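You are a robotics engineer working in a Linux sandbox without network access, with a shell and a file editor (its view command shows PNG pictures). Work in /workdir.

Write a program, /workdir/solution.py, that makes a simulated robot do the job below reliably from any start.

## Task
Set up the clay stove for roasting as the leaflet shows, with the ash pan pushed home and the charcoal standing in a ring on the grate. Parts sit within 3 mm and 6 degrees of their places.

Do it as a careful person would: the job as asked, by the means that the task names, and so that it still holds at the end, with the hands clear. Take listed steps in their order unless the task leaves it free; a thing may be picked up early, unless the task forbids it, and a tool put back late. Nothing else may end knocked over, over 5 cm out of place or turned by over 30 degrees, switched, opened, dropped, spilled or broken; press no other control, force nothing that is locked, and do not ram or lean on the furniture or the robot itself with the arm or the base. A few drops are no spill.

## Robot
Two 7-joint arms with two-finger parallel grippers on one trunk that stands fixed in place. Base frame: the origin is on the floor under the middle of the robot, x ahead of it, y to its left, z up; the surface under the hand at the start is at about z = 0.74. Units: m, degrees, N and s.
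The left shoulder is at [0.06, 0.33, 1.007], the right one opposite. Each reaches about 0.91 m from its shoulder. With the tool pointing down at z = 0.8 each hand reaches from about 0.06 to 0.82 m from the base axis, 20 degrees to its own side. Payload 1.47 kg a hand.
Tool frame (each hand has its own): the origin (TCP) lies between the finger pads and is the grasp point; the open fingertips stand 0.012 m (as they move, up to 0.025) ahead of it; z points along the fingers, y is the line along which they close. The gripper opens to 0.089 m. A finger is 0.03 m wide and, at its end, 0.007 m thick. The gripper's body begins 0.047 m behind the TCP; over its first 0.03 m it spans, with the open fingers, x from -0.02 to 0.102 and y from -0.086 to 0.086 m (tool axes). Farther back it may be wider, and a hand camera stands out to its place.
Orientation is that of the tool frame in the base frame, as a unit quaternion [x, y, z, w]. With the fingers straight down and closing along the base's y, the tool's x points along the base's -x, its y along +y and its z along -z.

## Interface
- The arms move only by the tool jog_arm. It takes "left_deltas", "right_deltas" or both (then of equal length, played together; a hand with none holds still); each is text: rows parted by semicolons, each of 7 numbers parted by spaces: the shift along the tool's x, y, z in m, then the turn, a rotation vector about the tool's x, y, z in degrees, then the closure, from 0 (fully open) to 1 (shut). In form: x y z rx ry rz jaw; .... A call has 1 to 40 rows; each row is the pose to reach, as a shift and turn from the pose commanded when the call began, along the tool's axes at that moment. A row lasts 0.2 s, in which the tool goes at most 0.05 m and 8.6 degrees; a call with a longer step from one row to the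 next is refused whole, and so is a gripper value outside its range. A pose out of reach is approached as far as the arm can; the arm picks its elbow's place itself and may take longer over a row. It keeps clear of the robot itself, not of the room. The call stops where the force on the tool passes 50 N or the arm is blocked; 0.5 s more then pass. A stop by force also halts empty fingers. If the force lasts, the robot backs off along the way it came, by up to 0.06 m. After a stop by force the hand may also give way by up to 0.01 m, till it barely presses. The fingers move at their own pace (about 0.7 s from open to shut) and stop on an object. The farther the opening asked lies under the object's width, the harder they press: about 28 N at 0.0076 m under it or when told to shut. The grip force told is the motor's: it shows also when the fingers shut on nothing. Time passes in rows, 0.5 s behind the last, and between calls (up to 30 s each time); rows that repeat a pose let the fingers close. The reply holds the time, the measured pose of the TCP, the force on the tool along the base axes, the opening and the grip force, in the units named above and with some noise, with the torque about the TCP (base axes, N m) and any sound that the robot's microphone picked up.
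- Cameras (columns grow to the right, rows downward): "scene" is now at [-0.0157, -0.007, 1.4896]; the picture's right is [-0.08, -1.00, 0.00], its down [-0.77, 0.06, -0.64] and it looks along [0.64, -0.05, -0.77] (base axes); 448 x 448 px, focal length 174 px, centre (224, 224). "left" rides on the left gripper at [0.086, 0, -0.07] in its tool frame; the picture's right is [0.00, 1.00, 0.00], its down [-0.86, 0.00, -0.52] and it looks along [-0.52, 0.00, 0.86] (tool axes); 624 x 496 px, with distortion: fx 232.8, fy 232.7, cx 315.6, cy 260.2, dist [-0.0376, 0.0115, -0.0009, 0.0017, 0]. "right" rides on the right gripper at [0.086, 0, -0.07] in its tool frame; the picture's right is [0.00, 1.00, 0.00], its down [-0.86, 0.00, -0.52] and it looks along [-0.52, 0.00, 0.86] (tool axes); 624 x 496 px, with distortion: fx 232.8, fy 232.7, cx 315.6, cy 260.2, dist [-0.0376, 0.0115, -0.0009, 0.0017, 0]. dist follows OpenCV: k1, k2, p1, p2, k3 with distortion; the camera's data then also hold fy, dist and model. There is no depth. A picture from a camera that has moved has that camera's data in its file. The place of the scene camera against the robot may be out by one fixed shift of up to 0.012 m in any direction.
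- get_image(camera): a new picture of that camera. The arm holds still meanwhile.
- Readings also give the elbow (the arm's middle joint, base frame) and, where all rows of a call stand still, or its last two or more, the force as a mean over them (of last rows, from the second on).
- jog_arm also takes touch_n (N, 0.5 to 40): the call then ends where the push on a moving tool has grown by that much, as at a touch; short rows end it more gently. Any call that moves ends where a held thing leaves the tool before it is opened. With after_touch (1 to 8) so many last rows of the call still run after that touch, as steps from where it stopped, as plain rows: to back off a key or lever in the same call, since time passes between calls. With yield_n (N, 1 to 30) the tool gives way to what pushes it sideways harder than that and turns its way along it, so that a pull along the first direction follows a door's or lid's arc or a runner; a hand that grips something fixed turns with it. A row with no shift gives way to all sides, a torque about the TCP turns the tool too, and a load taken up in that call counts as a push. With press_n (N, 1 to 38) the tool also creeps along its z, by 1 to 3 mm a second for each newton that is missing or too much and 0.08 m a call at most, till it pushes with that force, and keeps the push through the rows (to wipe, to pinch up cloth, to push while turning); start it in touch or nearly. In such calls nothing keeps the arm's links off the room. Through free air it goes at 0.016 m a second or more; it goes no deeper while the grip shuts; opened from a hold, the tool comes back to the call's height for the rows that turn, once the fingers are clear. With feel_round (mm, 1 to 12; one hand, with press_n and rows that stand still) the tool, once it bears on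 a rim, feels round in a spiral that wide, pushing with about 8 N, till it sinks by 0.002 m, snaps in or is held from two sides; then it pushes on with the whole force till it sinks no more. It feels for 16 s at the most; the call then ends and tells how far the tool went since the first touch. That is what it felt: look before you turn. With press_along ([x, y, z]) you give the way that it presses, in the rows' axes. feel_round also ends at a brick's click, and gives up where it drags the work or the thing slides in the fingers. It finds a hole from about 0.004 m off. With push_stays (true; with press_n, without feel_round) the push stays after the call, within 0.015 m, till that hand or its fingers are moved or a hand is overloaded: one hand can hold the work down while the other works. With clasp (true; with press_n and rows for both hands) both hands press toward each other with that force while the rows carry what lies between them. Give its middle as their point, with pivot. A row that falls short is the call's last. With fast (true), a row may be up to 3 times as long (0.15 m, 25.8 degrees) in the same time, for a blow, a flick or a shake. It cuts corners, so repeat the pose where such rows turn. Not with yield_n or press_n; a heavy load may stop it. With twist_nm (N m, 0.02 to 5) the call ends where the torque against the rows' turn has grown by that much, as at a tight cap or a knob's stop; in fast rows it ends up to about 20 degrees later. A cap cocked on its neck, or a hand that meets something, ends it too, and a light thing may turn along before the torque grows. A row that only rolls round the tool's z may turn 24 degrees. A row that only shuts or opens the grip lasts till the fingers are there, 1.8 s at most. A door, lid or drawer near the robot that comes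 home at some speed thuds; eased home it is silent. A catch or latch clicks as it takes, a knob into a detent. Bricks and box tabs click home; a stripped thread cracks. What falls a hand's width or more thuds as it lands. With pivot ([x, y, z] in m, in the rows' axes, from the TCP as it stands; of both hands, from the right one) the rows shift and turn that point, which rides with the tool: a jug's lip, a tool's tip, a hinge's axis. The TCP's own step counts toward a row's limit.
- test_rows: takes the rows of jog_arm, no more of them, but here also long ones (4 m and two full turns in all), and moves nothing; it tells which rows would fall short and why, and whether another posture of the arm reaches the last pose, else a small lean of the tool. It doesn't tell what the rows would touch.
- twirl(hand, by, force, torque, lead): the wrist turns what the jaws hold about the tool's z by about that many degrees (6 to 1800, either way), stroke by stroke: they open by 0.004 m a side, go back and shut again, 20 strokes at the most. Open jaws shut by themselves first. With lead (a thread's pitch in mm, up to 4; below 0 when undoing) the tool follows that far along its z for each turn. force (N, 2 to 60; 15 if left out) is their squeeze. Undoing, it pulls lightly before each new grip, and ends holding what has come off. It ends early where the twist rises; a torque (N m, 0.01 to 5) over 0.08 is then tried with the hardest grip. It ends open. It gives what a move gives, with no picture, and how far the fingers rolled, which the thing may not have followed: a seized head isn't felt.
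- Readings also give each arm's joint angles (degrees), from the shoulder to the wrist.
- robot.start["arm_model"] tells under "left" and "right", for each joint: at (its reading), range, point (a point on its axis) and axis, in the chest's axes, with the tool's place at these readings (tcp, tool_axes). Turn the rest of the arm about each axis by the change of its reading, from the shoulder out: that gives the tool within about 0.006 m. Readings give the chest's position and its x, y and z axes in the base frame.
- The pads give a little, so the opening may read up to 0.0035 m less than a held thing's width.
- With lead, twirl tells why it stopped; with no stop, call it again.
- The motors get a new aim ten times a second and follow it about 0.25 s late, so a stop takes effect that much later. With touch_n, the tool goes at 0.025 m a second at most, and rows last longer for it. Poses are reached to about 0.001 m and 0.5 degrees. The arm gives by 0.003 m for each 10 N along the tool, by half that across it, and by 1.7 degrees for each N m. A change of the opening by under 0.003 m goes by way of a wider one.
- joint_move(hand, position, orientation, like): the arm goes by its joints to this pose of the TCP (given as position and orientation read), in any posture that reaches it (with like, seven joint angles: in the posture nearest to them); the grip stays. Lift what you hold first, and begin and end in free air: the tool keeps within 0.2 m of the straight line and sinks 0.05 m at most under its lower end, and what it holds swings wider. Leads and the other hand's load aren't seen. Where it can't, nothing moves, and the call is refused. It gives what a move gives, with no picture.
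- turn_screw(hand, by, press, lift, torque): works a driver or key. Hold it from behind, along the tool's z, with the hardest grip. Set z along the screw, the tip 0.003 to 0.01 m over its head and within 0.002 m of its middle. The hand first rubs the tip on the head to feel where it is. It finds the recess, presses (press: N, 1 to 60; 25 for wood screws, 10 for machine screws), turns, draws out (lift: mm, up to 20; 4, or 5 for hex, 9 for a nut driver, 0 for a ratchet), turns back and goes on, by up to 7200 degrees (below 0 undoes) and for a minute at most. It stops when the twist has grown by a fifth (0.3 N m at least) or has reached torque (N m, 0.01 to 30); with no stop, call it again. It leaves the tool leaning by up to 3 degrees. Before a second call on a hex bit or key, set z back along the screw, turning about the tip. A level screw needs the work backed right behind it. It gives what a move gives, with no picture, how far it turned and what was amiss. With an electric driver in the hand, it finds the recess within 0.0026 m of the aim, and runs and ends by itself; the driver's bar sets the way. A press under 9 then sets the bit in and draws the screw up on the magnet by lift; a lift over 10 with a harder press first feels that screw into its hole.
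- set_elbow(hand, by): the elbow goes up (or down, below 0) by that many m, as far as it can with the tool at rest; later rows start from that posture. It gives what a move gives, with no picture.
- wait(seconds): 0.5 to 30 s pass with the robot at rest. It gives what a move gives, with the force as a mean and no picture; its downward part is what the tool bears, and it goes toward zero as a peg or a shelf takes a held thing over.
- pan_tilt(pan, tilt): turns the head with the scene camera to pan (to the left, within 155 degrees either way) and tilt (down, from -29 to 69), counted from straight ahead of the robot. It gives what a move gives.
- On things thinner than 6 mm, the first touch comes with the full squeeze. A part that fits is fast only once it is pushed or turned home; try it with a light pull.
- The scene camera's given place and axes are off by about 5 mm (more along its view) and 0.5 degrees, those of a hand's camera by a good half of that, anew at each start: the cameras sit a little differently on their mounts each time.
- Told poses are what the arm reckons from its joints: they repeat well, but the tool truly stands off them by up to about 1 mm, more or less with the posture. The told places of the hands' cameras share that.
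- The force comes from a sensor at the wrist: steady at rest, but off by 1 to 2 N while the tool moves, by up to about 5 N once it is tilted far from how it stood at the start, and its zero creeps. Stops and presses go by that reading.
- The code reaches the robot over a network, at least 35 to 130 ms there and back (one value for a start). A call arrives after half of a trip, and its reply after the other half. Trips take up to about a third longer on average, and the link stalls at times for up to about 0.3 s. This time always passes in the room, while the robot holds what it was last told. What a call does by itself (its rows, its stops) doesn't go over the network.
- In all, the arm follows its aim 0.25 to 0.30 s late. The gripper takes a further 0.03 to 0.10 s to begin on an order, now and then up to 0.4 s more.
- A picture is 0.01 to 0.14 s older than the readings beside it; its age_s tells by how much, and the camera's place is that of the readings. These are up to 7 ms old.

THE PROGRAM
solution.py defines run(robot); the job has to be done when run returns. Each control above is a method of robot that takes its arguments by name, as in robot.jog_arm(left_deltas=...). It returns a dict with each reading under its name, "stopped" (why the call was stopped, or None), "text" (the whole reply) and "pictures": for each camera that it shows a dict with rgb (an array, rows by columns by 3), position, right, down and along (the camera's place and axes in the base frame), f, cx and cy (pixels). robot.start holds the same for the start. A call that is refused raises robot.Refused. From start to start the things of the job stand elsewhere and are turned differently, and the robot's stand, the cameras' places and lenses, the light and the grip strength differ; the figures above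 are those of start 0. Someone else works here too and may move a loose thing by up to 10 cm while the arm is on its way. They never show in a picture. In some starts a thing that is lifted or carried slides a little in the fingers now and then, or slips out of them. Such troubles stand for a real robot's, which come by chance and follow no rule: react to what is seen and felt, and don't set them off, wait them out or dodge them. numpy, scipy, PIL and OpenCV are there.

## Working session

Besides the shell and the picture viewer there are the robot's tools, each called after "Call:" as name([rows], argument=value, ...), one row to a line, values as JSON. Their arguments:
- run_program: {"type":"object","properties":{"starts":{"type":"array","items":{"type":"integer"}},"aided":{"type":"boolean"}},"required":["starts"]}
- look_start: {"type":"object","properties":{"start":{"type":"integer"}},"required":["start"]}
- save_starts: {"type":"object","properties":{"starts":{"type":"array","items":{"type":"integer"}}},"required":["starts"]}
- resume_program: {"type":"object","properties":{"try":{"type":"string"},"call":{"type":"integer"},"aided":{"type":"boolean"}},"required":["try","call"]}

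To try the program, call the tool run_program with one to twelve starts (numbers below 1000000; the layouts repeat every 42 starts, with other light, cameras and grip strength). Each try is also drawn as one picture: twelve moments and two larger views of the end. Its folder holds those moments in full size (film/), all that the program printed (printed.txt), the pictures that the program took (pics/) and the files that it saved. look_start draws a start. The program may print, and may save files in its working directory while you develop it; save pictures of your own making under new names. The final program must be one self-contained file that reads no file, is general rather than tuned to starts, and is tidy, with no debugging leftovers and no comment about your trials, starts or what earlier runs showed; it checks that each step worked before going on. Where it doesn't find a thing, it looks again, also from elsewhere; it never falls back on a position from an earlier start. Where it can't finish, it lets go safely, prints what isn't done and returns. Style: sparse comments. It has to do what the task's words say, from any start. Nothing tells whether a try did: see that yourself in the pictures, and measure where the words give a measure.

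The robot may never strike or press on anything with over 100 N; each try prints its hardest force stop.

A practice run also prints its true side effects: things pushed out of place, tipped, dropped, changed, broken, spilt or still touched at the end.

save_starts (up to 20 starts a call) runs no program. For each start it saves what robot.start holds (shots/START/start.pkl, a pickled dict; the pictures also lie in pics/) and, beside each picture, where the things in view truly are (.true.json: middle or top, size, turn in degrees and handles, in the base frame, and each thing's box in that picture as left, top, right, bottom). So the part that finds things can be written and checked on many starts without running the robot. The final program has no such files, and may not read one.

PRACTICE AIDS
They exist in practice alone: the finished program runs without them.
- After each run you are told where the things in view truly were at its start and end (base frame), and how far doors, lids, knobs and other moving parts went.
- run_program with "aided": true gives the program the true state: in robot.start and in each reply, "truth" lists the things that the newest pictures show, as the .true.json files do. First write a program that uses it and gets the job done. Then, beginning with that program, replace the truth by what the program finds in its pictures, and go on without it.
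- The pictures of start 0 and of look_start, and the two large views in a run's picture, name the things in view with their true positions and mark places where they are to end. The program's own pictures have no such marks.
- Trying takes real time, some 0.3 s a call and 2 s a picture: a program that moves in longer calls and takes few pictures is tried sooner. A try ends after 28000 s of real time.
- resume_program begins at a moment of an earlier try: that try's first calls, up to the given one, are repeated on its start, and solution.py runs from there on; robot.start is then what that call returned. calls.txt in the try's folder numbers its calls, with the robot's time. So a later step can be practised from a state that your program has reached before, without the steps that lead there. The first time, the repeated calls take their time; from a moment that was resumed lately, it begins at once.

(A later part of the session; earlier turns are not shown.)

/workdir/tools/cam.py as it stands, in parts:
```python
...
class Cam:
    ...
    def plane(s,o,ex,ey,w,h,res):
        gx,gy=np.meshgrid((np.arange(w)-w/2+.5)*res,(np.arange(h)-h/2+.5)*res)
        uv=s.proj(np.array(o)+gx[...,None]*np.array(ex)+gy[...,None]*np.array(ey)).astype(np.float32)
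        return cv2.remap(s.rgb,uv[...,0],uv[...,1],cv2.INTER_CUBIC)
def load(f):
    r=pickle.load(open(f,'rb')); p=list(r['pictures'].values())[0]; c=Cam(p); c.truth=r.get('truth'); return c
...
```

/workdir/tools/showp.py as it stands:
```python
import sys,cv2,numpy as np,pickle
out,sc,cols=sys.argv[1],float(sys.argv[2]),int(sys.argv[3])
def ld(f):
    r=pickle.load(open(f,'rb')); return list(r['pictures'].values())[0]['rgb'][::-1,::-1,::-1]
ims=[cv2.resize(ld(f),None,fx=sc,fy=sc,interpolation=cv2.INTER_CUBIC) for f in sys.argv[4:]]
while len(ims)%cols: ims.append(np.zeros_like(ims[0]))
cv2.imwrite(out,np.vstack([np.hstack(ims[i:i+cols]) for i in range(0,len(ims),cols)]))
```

View /workdir/v/a.png

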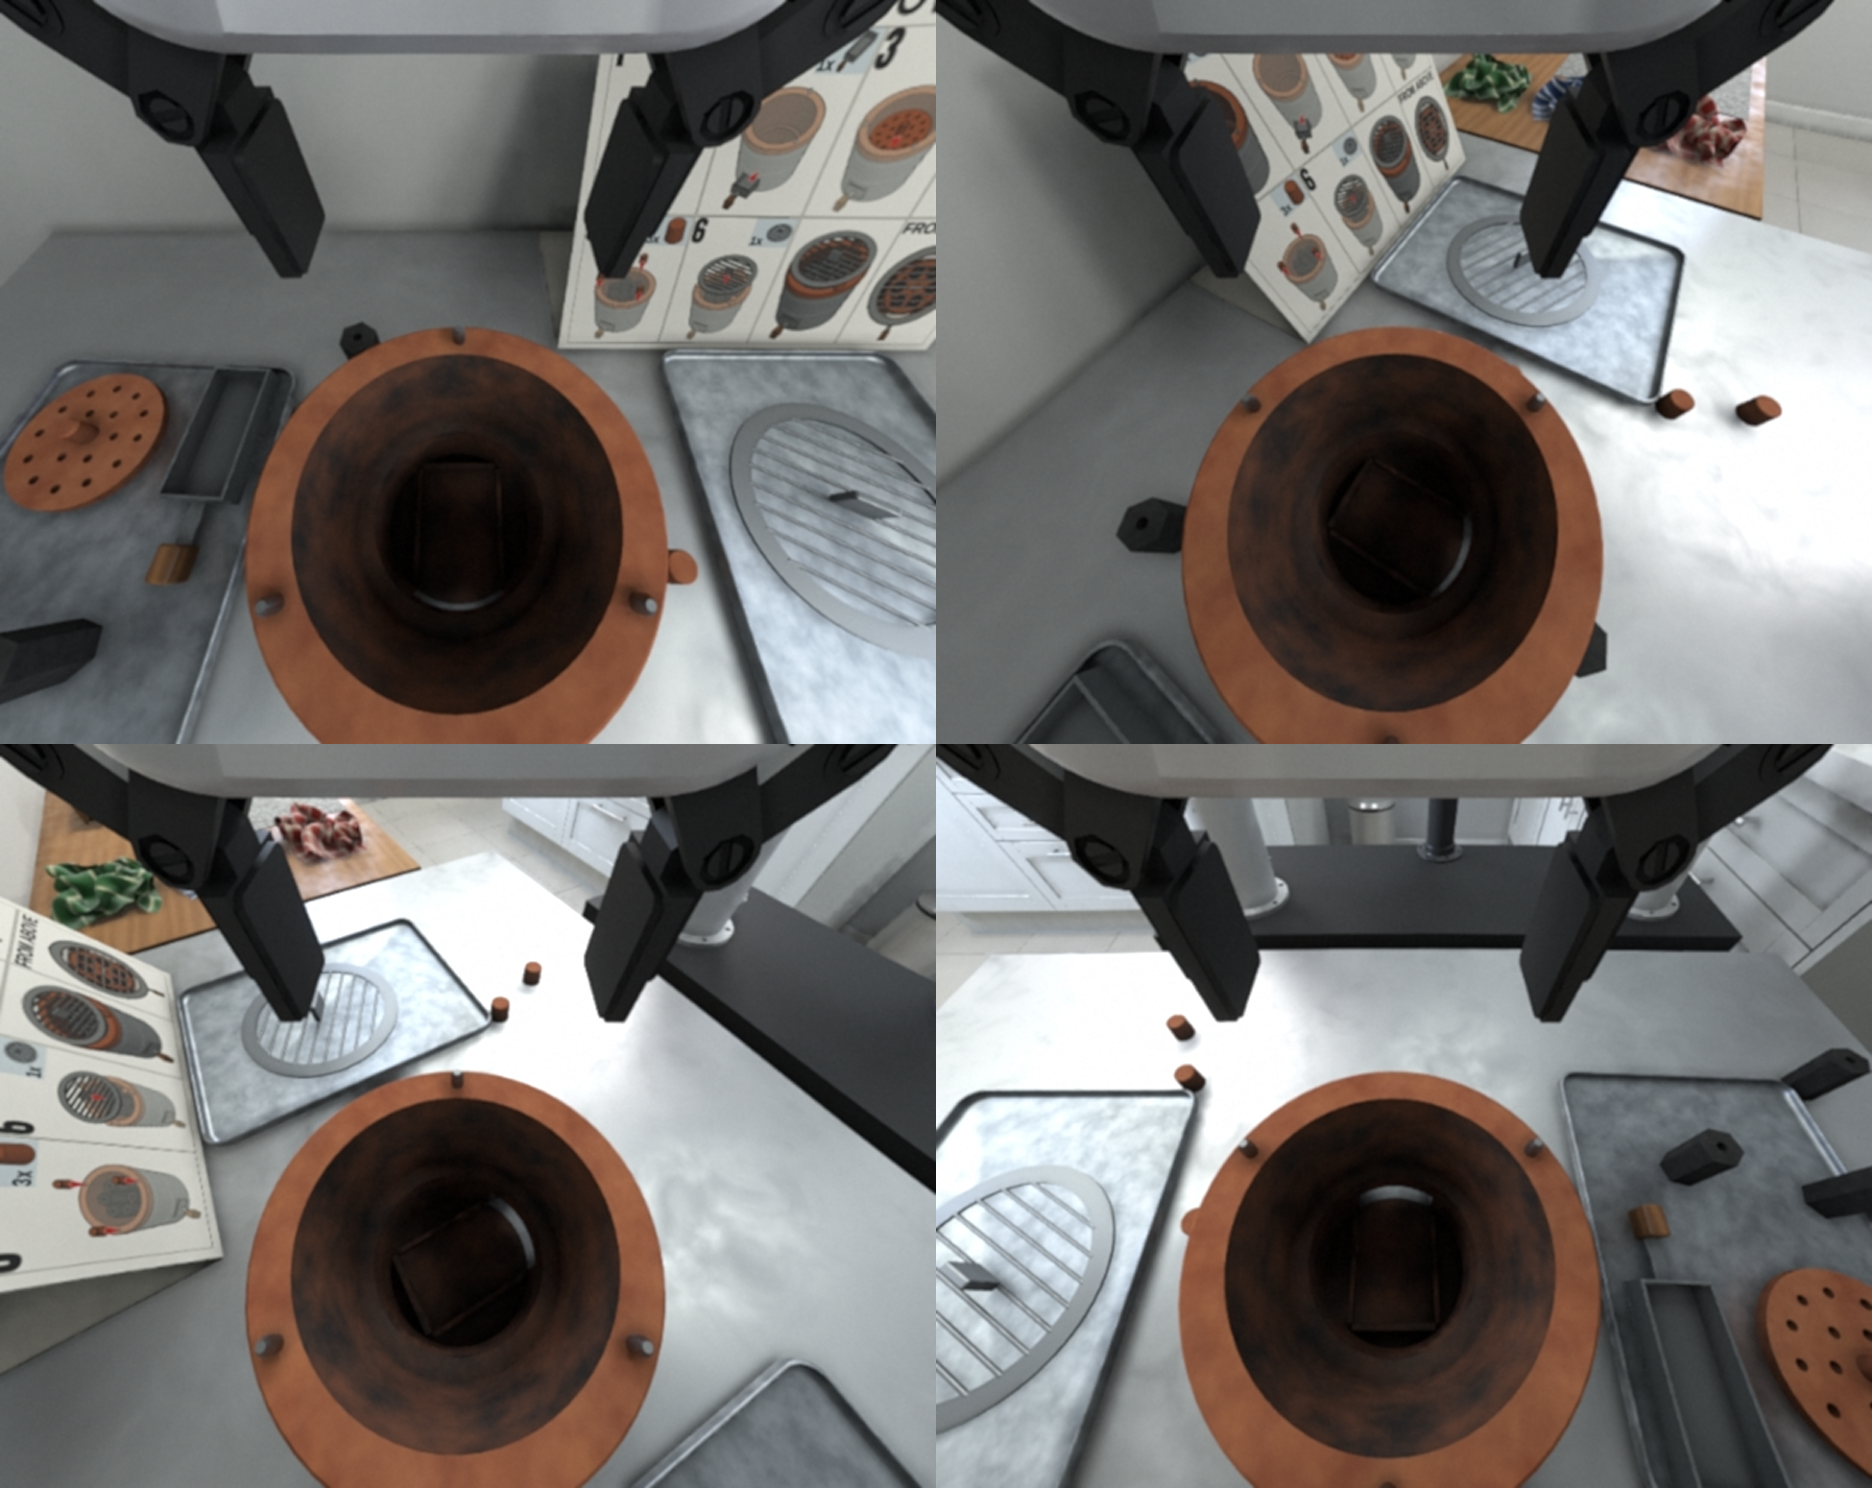

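View /workdir/v/b.png

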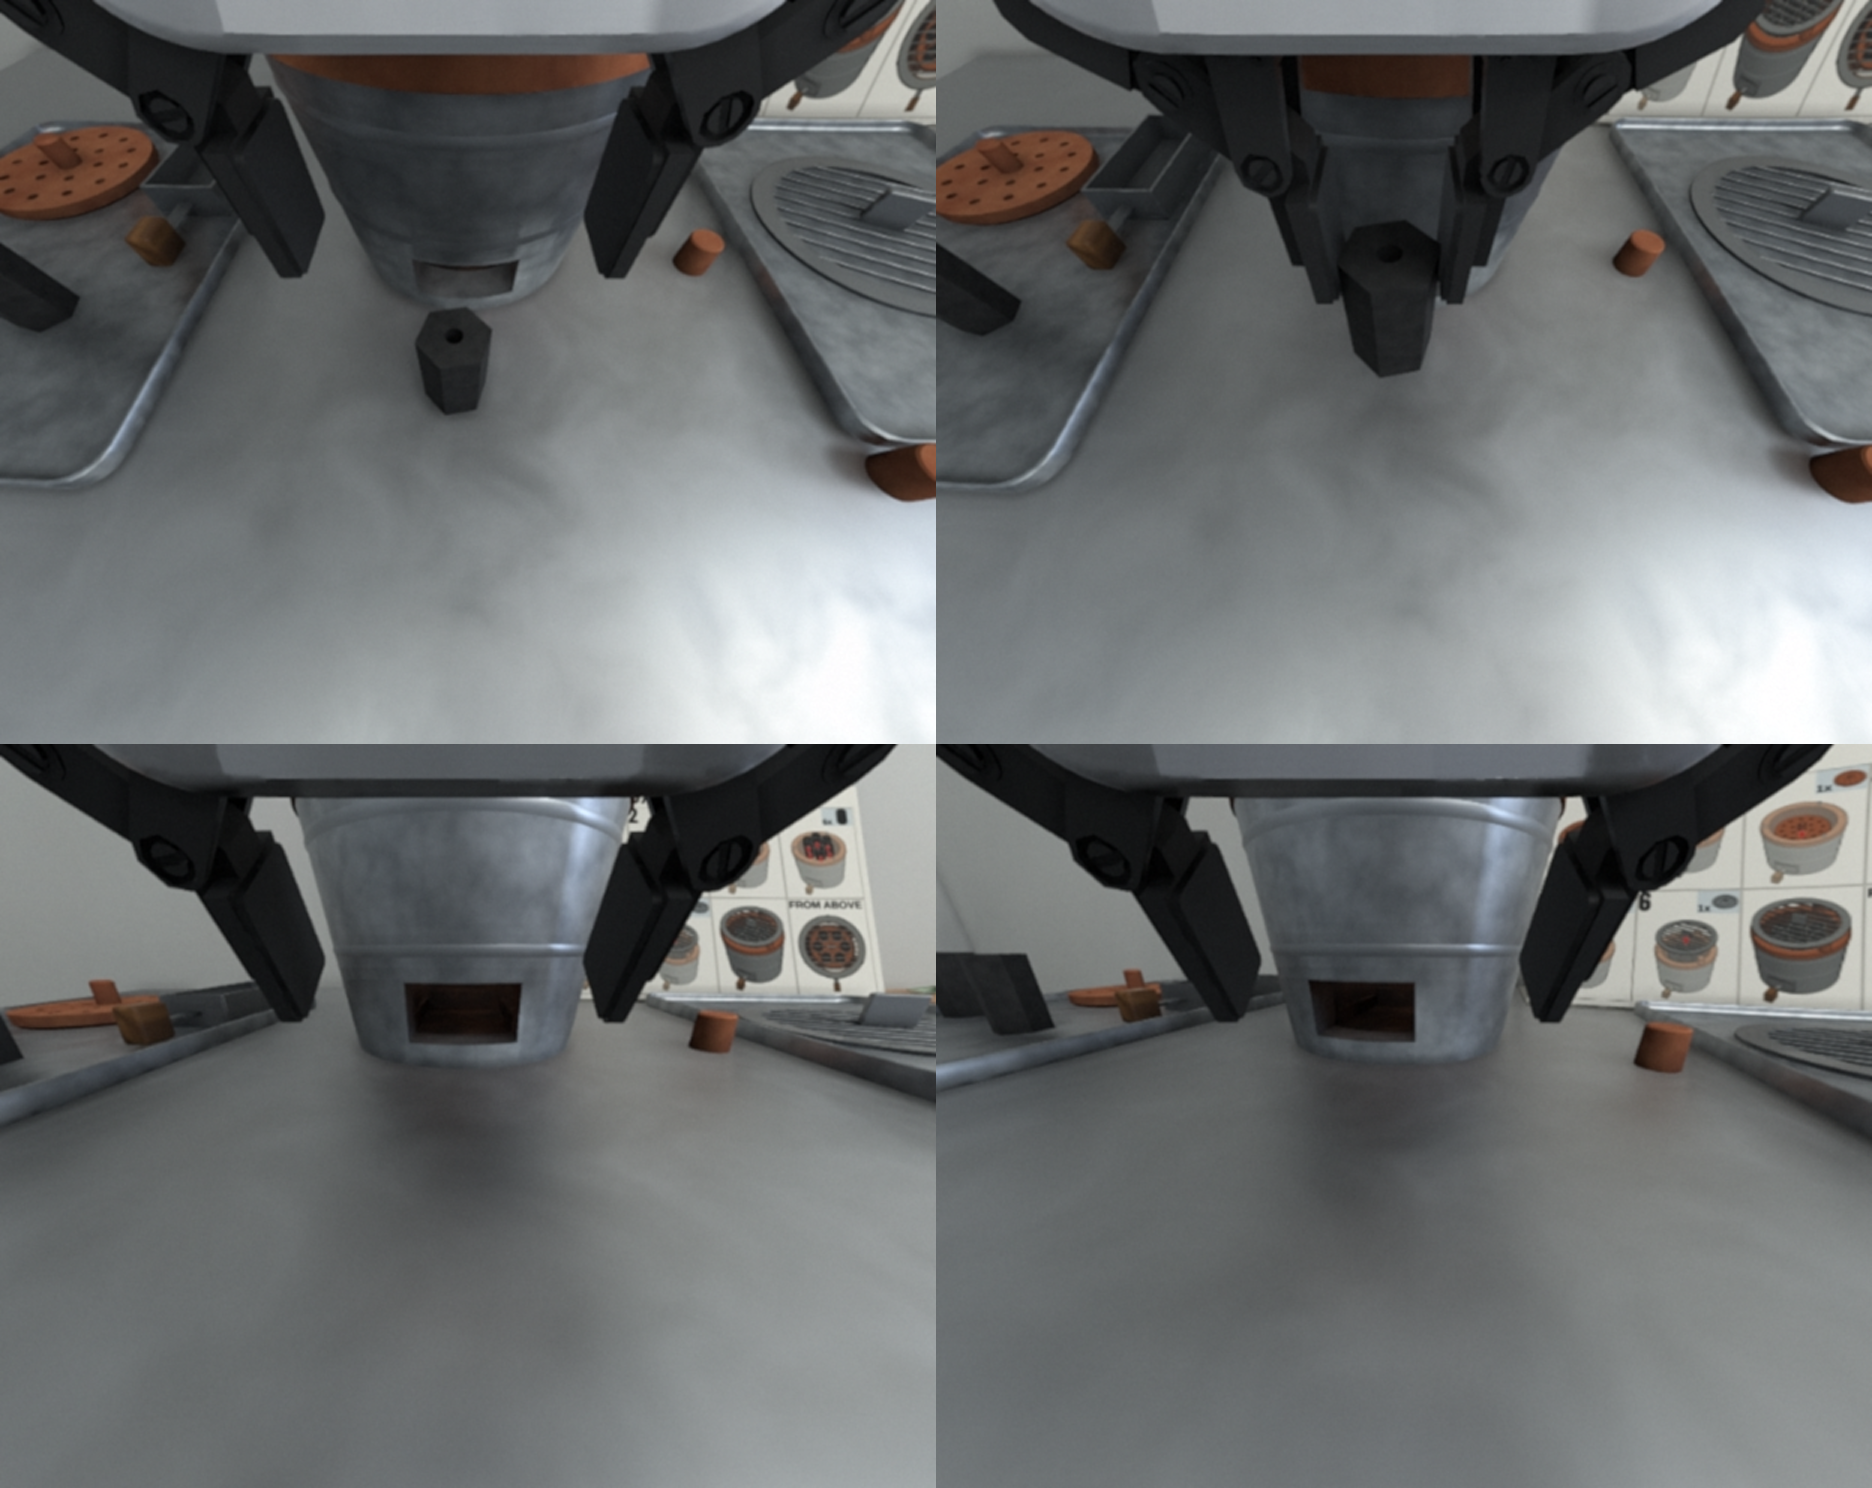

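View /workdir/v/c.png

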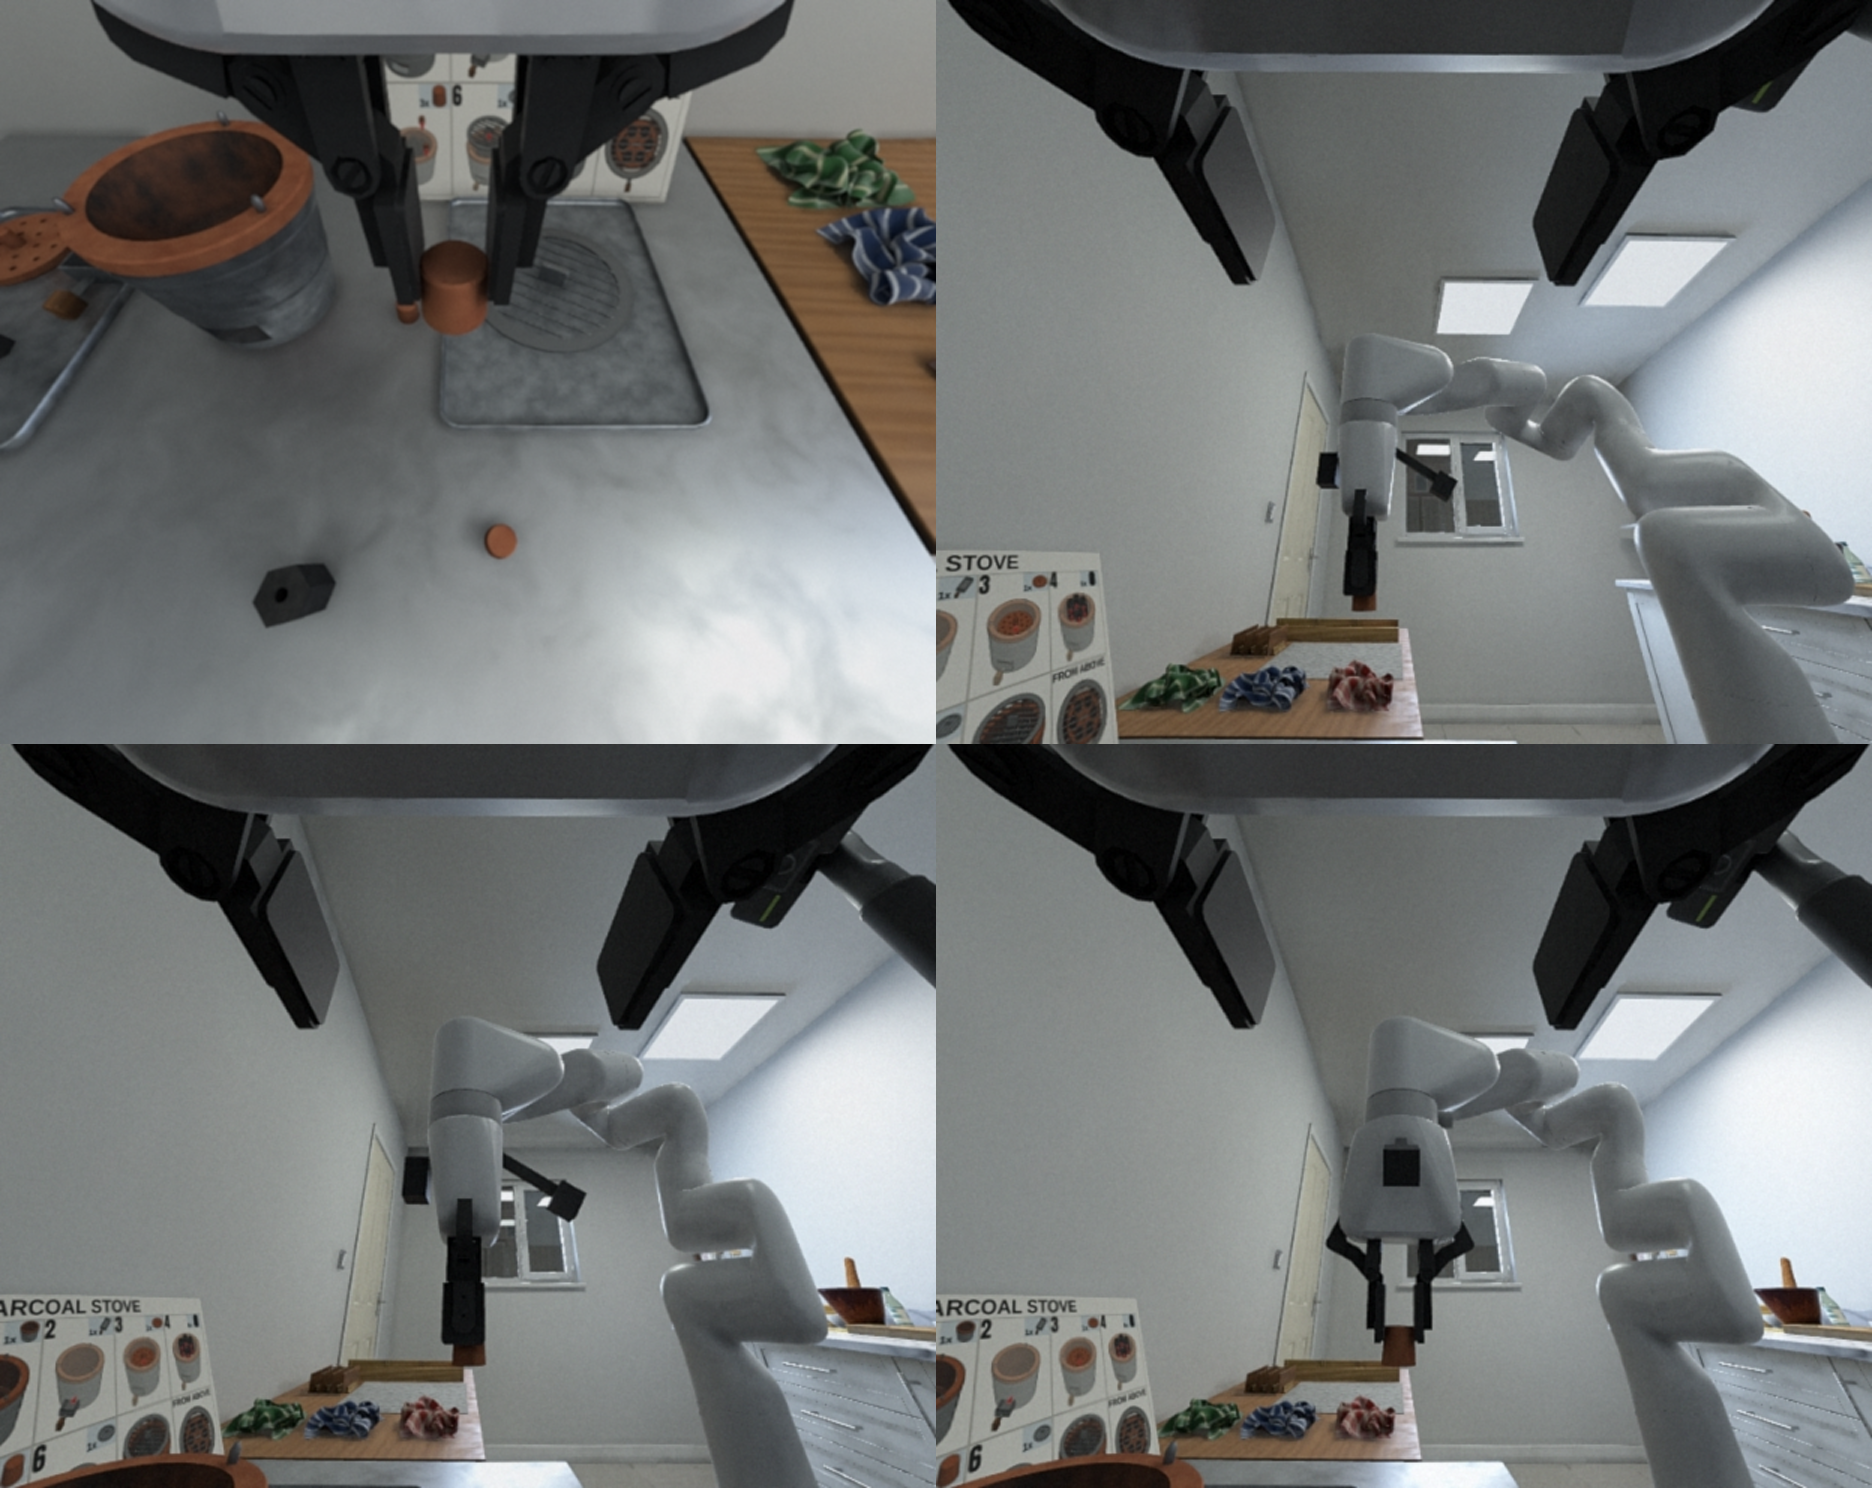

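```bash
cd /workdir; cat >> tools/cam.py <<'E'
def grid(im,res,step=0.01,gain=1.0,gamma=1.0):
    im=(255*np.clip(im/255.*gain,0,1)**gamma).astype(np.uint8).copy(); h,w=im.shape[:2]
    ov=im.copy()
    for k in range(-60,61):
        x=int(round(w/2-.5+k*step/res)); y=int(round(h/2-.5+k*step/res))
        col=(255,255,0) if k==0 else (0,255,255)
        if 0<=x<w:
            cv2.line(ov,(x,0),(x,h),col,1); 
            if k%2==0: cv2.putText(im,str(int(round(k*step*1000))),(x+1,12),0,0.4,(255,255,0),1); cv2.putText(ov,str(int(round(k*step*1000))),(x+1,12),0,0.4,(255,255,0),1)
        if 0<=y<h:
            cv2.line(ov,(0,y),(w,y),col,1)
            if k%2==0: cv2.putText(im,str(int(round(k*step*1000))),(1,y-1),0,0.4,(255,255,0),1); cv2.putText(ov,str(int(round(k*step*1000))),(1,y-1),0,0.4,(255,255,0),1)
    return cv2.addWeighted(im,0.75,ov,0.25,0)
def save(f,ims): cv2.imwrite('/workdir/v/'+f,np.hstack(ims)[:,:,::-1])
E
python3 - <<'E'
import sys; sys.path.insert(0,'/workdir/tools')
from cam import *
D='/workdir/runs/006_start0/'
res=0.0004
a=load(D+'shot_029_righthand.pkl').plane([0.4,-0.1,1.12],[-1,0,0],[0,0,-1],800,900,res)
b=load(D+'shot_030_righthand2.pkl').plane([0.4,-0.1,1.12],[-1,0,0],[0,0,-1],600,900,res)
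save('a.png',[grid(a,res,gain=1.5,gamma=0.7),grid(b,res,gain=1.5,gamma=0.7)])
res=0.0002
a=load(D+'shot_021_door2.pkl').plane([0.625-0.073,-0.083,0.78],[0,-1,0],[0,0,-1],900,600,res)
b=load(D+'shot_022_door3.pkl').plane([0.625-0.073,-0.083,0.78],[0,-1,0],[0,0,-1],900,600,res)
save('b.png',[grid(a,res,gain=1.5,gamma=0.6),grid(b,res,gain=1.5,gamma=0.6)])
E
```

```text
(no output)
```

View /workdir/v/a.png

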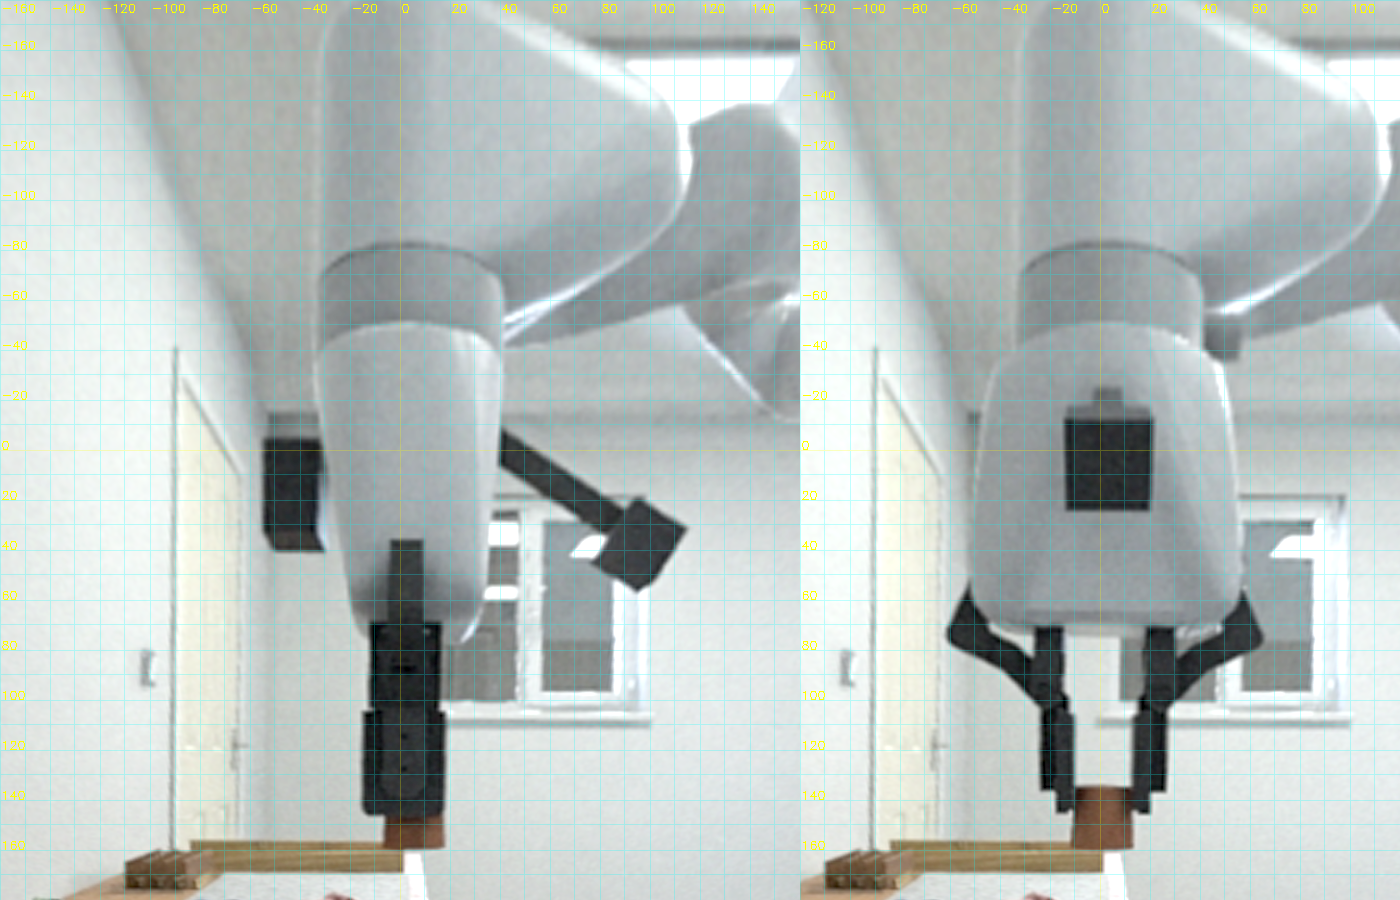

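View /workdir/v/b.png

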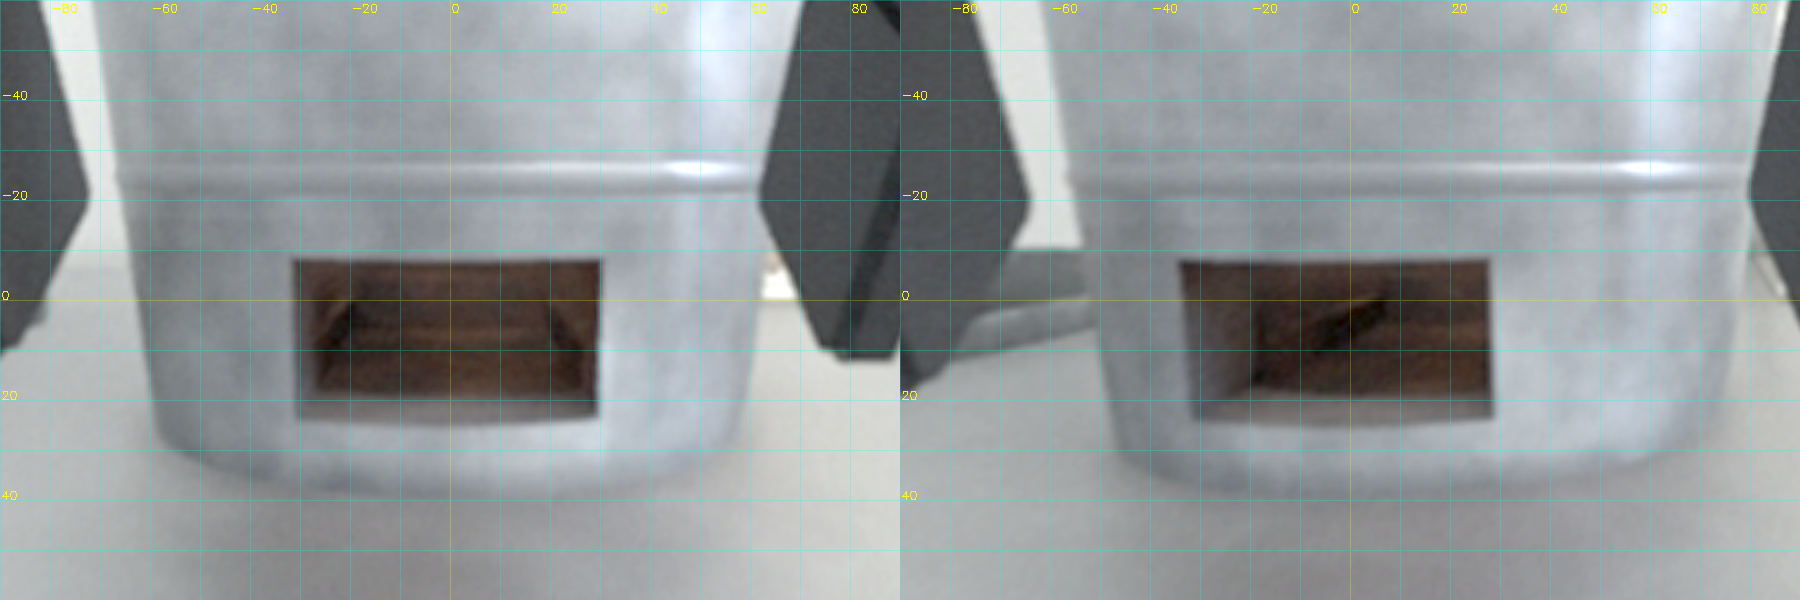

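```bash
cd /workdir; D=runs/006_start0; python3 tools/showp.py v/a.png 1.5 2 $D/shot_03[1-4]*.pkl; python3 - <<'E'
import sys; sys.path.insert(0,'/workdir/tools')
from cam import *
D='/workdir/runs/006_start0/'
res=0.00025
a=np.radians(-93); ex=np.array([np.cos(a),np.sin(a),0]); ey=np.array([-np.sin(a),np.cos(a),0])
ims=[grid(load(D+f).plane([0.67,0.133,0.771],ex,-ey,360,840,res),res,gain=1.5,gamma=0.8) for f in ['shot_031_pan1.pkl','shot_032_pan2.pkl','shot_033_pan3.pkl']]
ims.append(grid(load(D+'shot_035_grate.pkl').plane([0.694,0.26,0.757],ex,-ey,640,840,res),res,gain=1.3,gamma=0.8))
save('b.png',ims)
E
```

```text
(no output)
```

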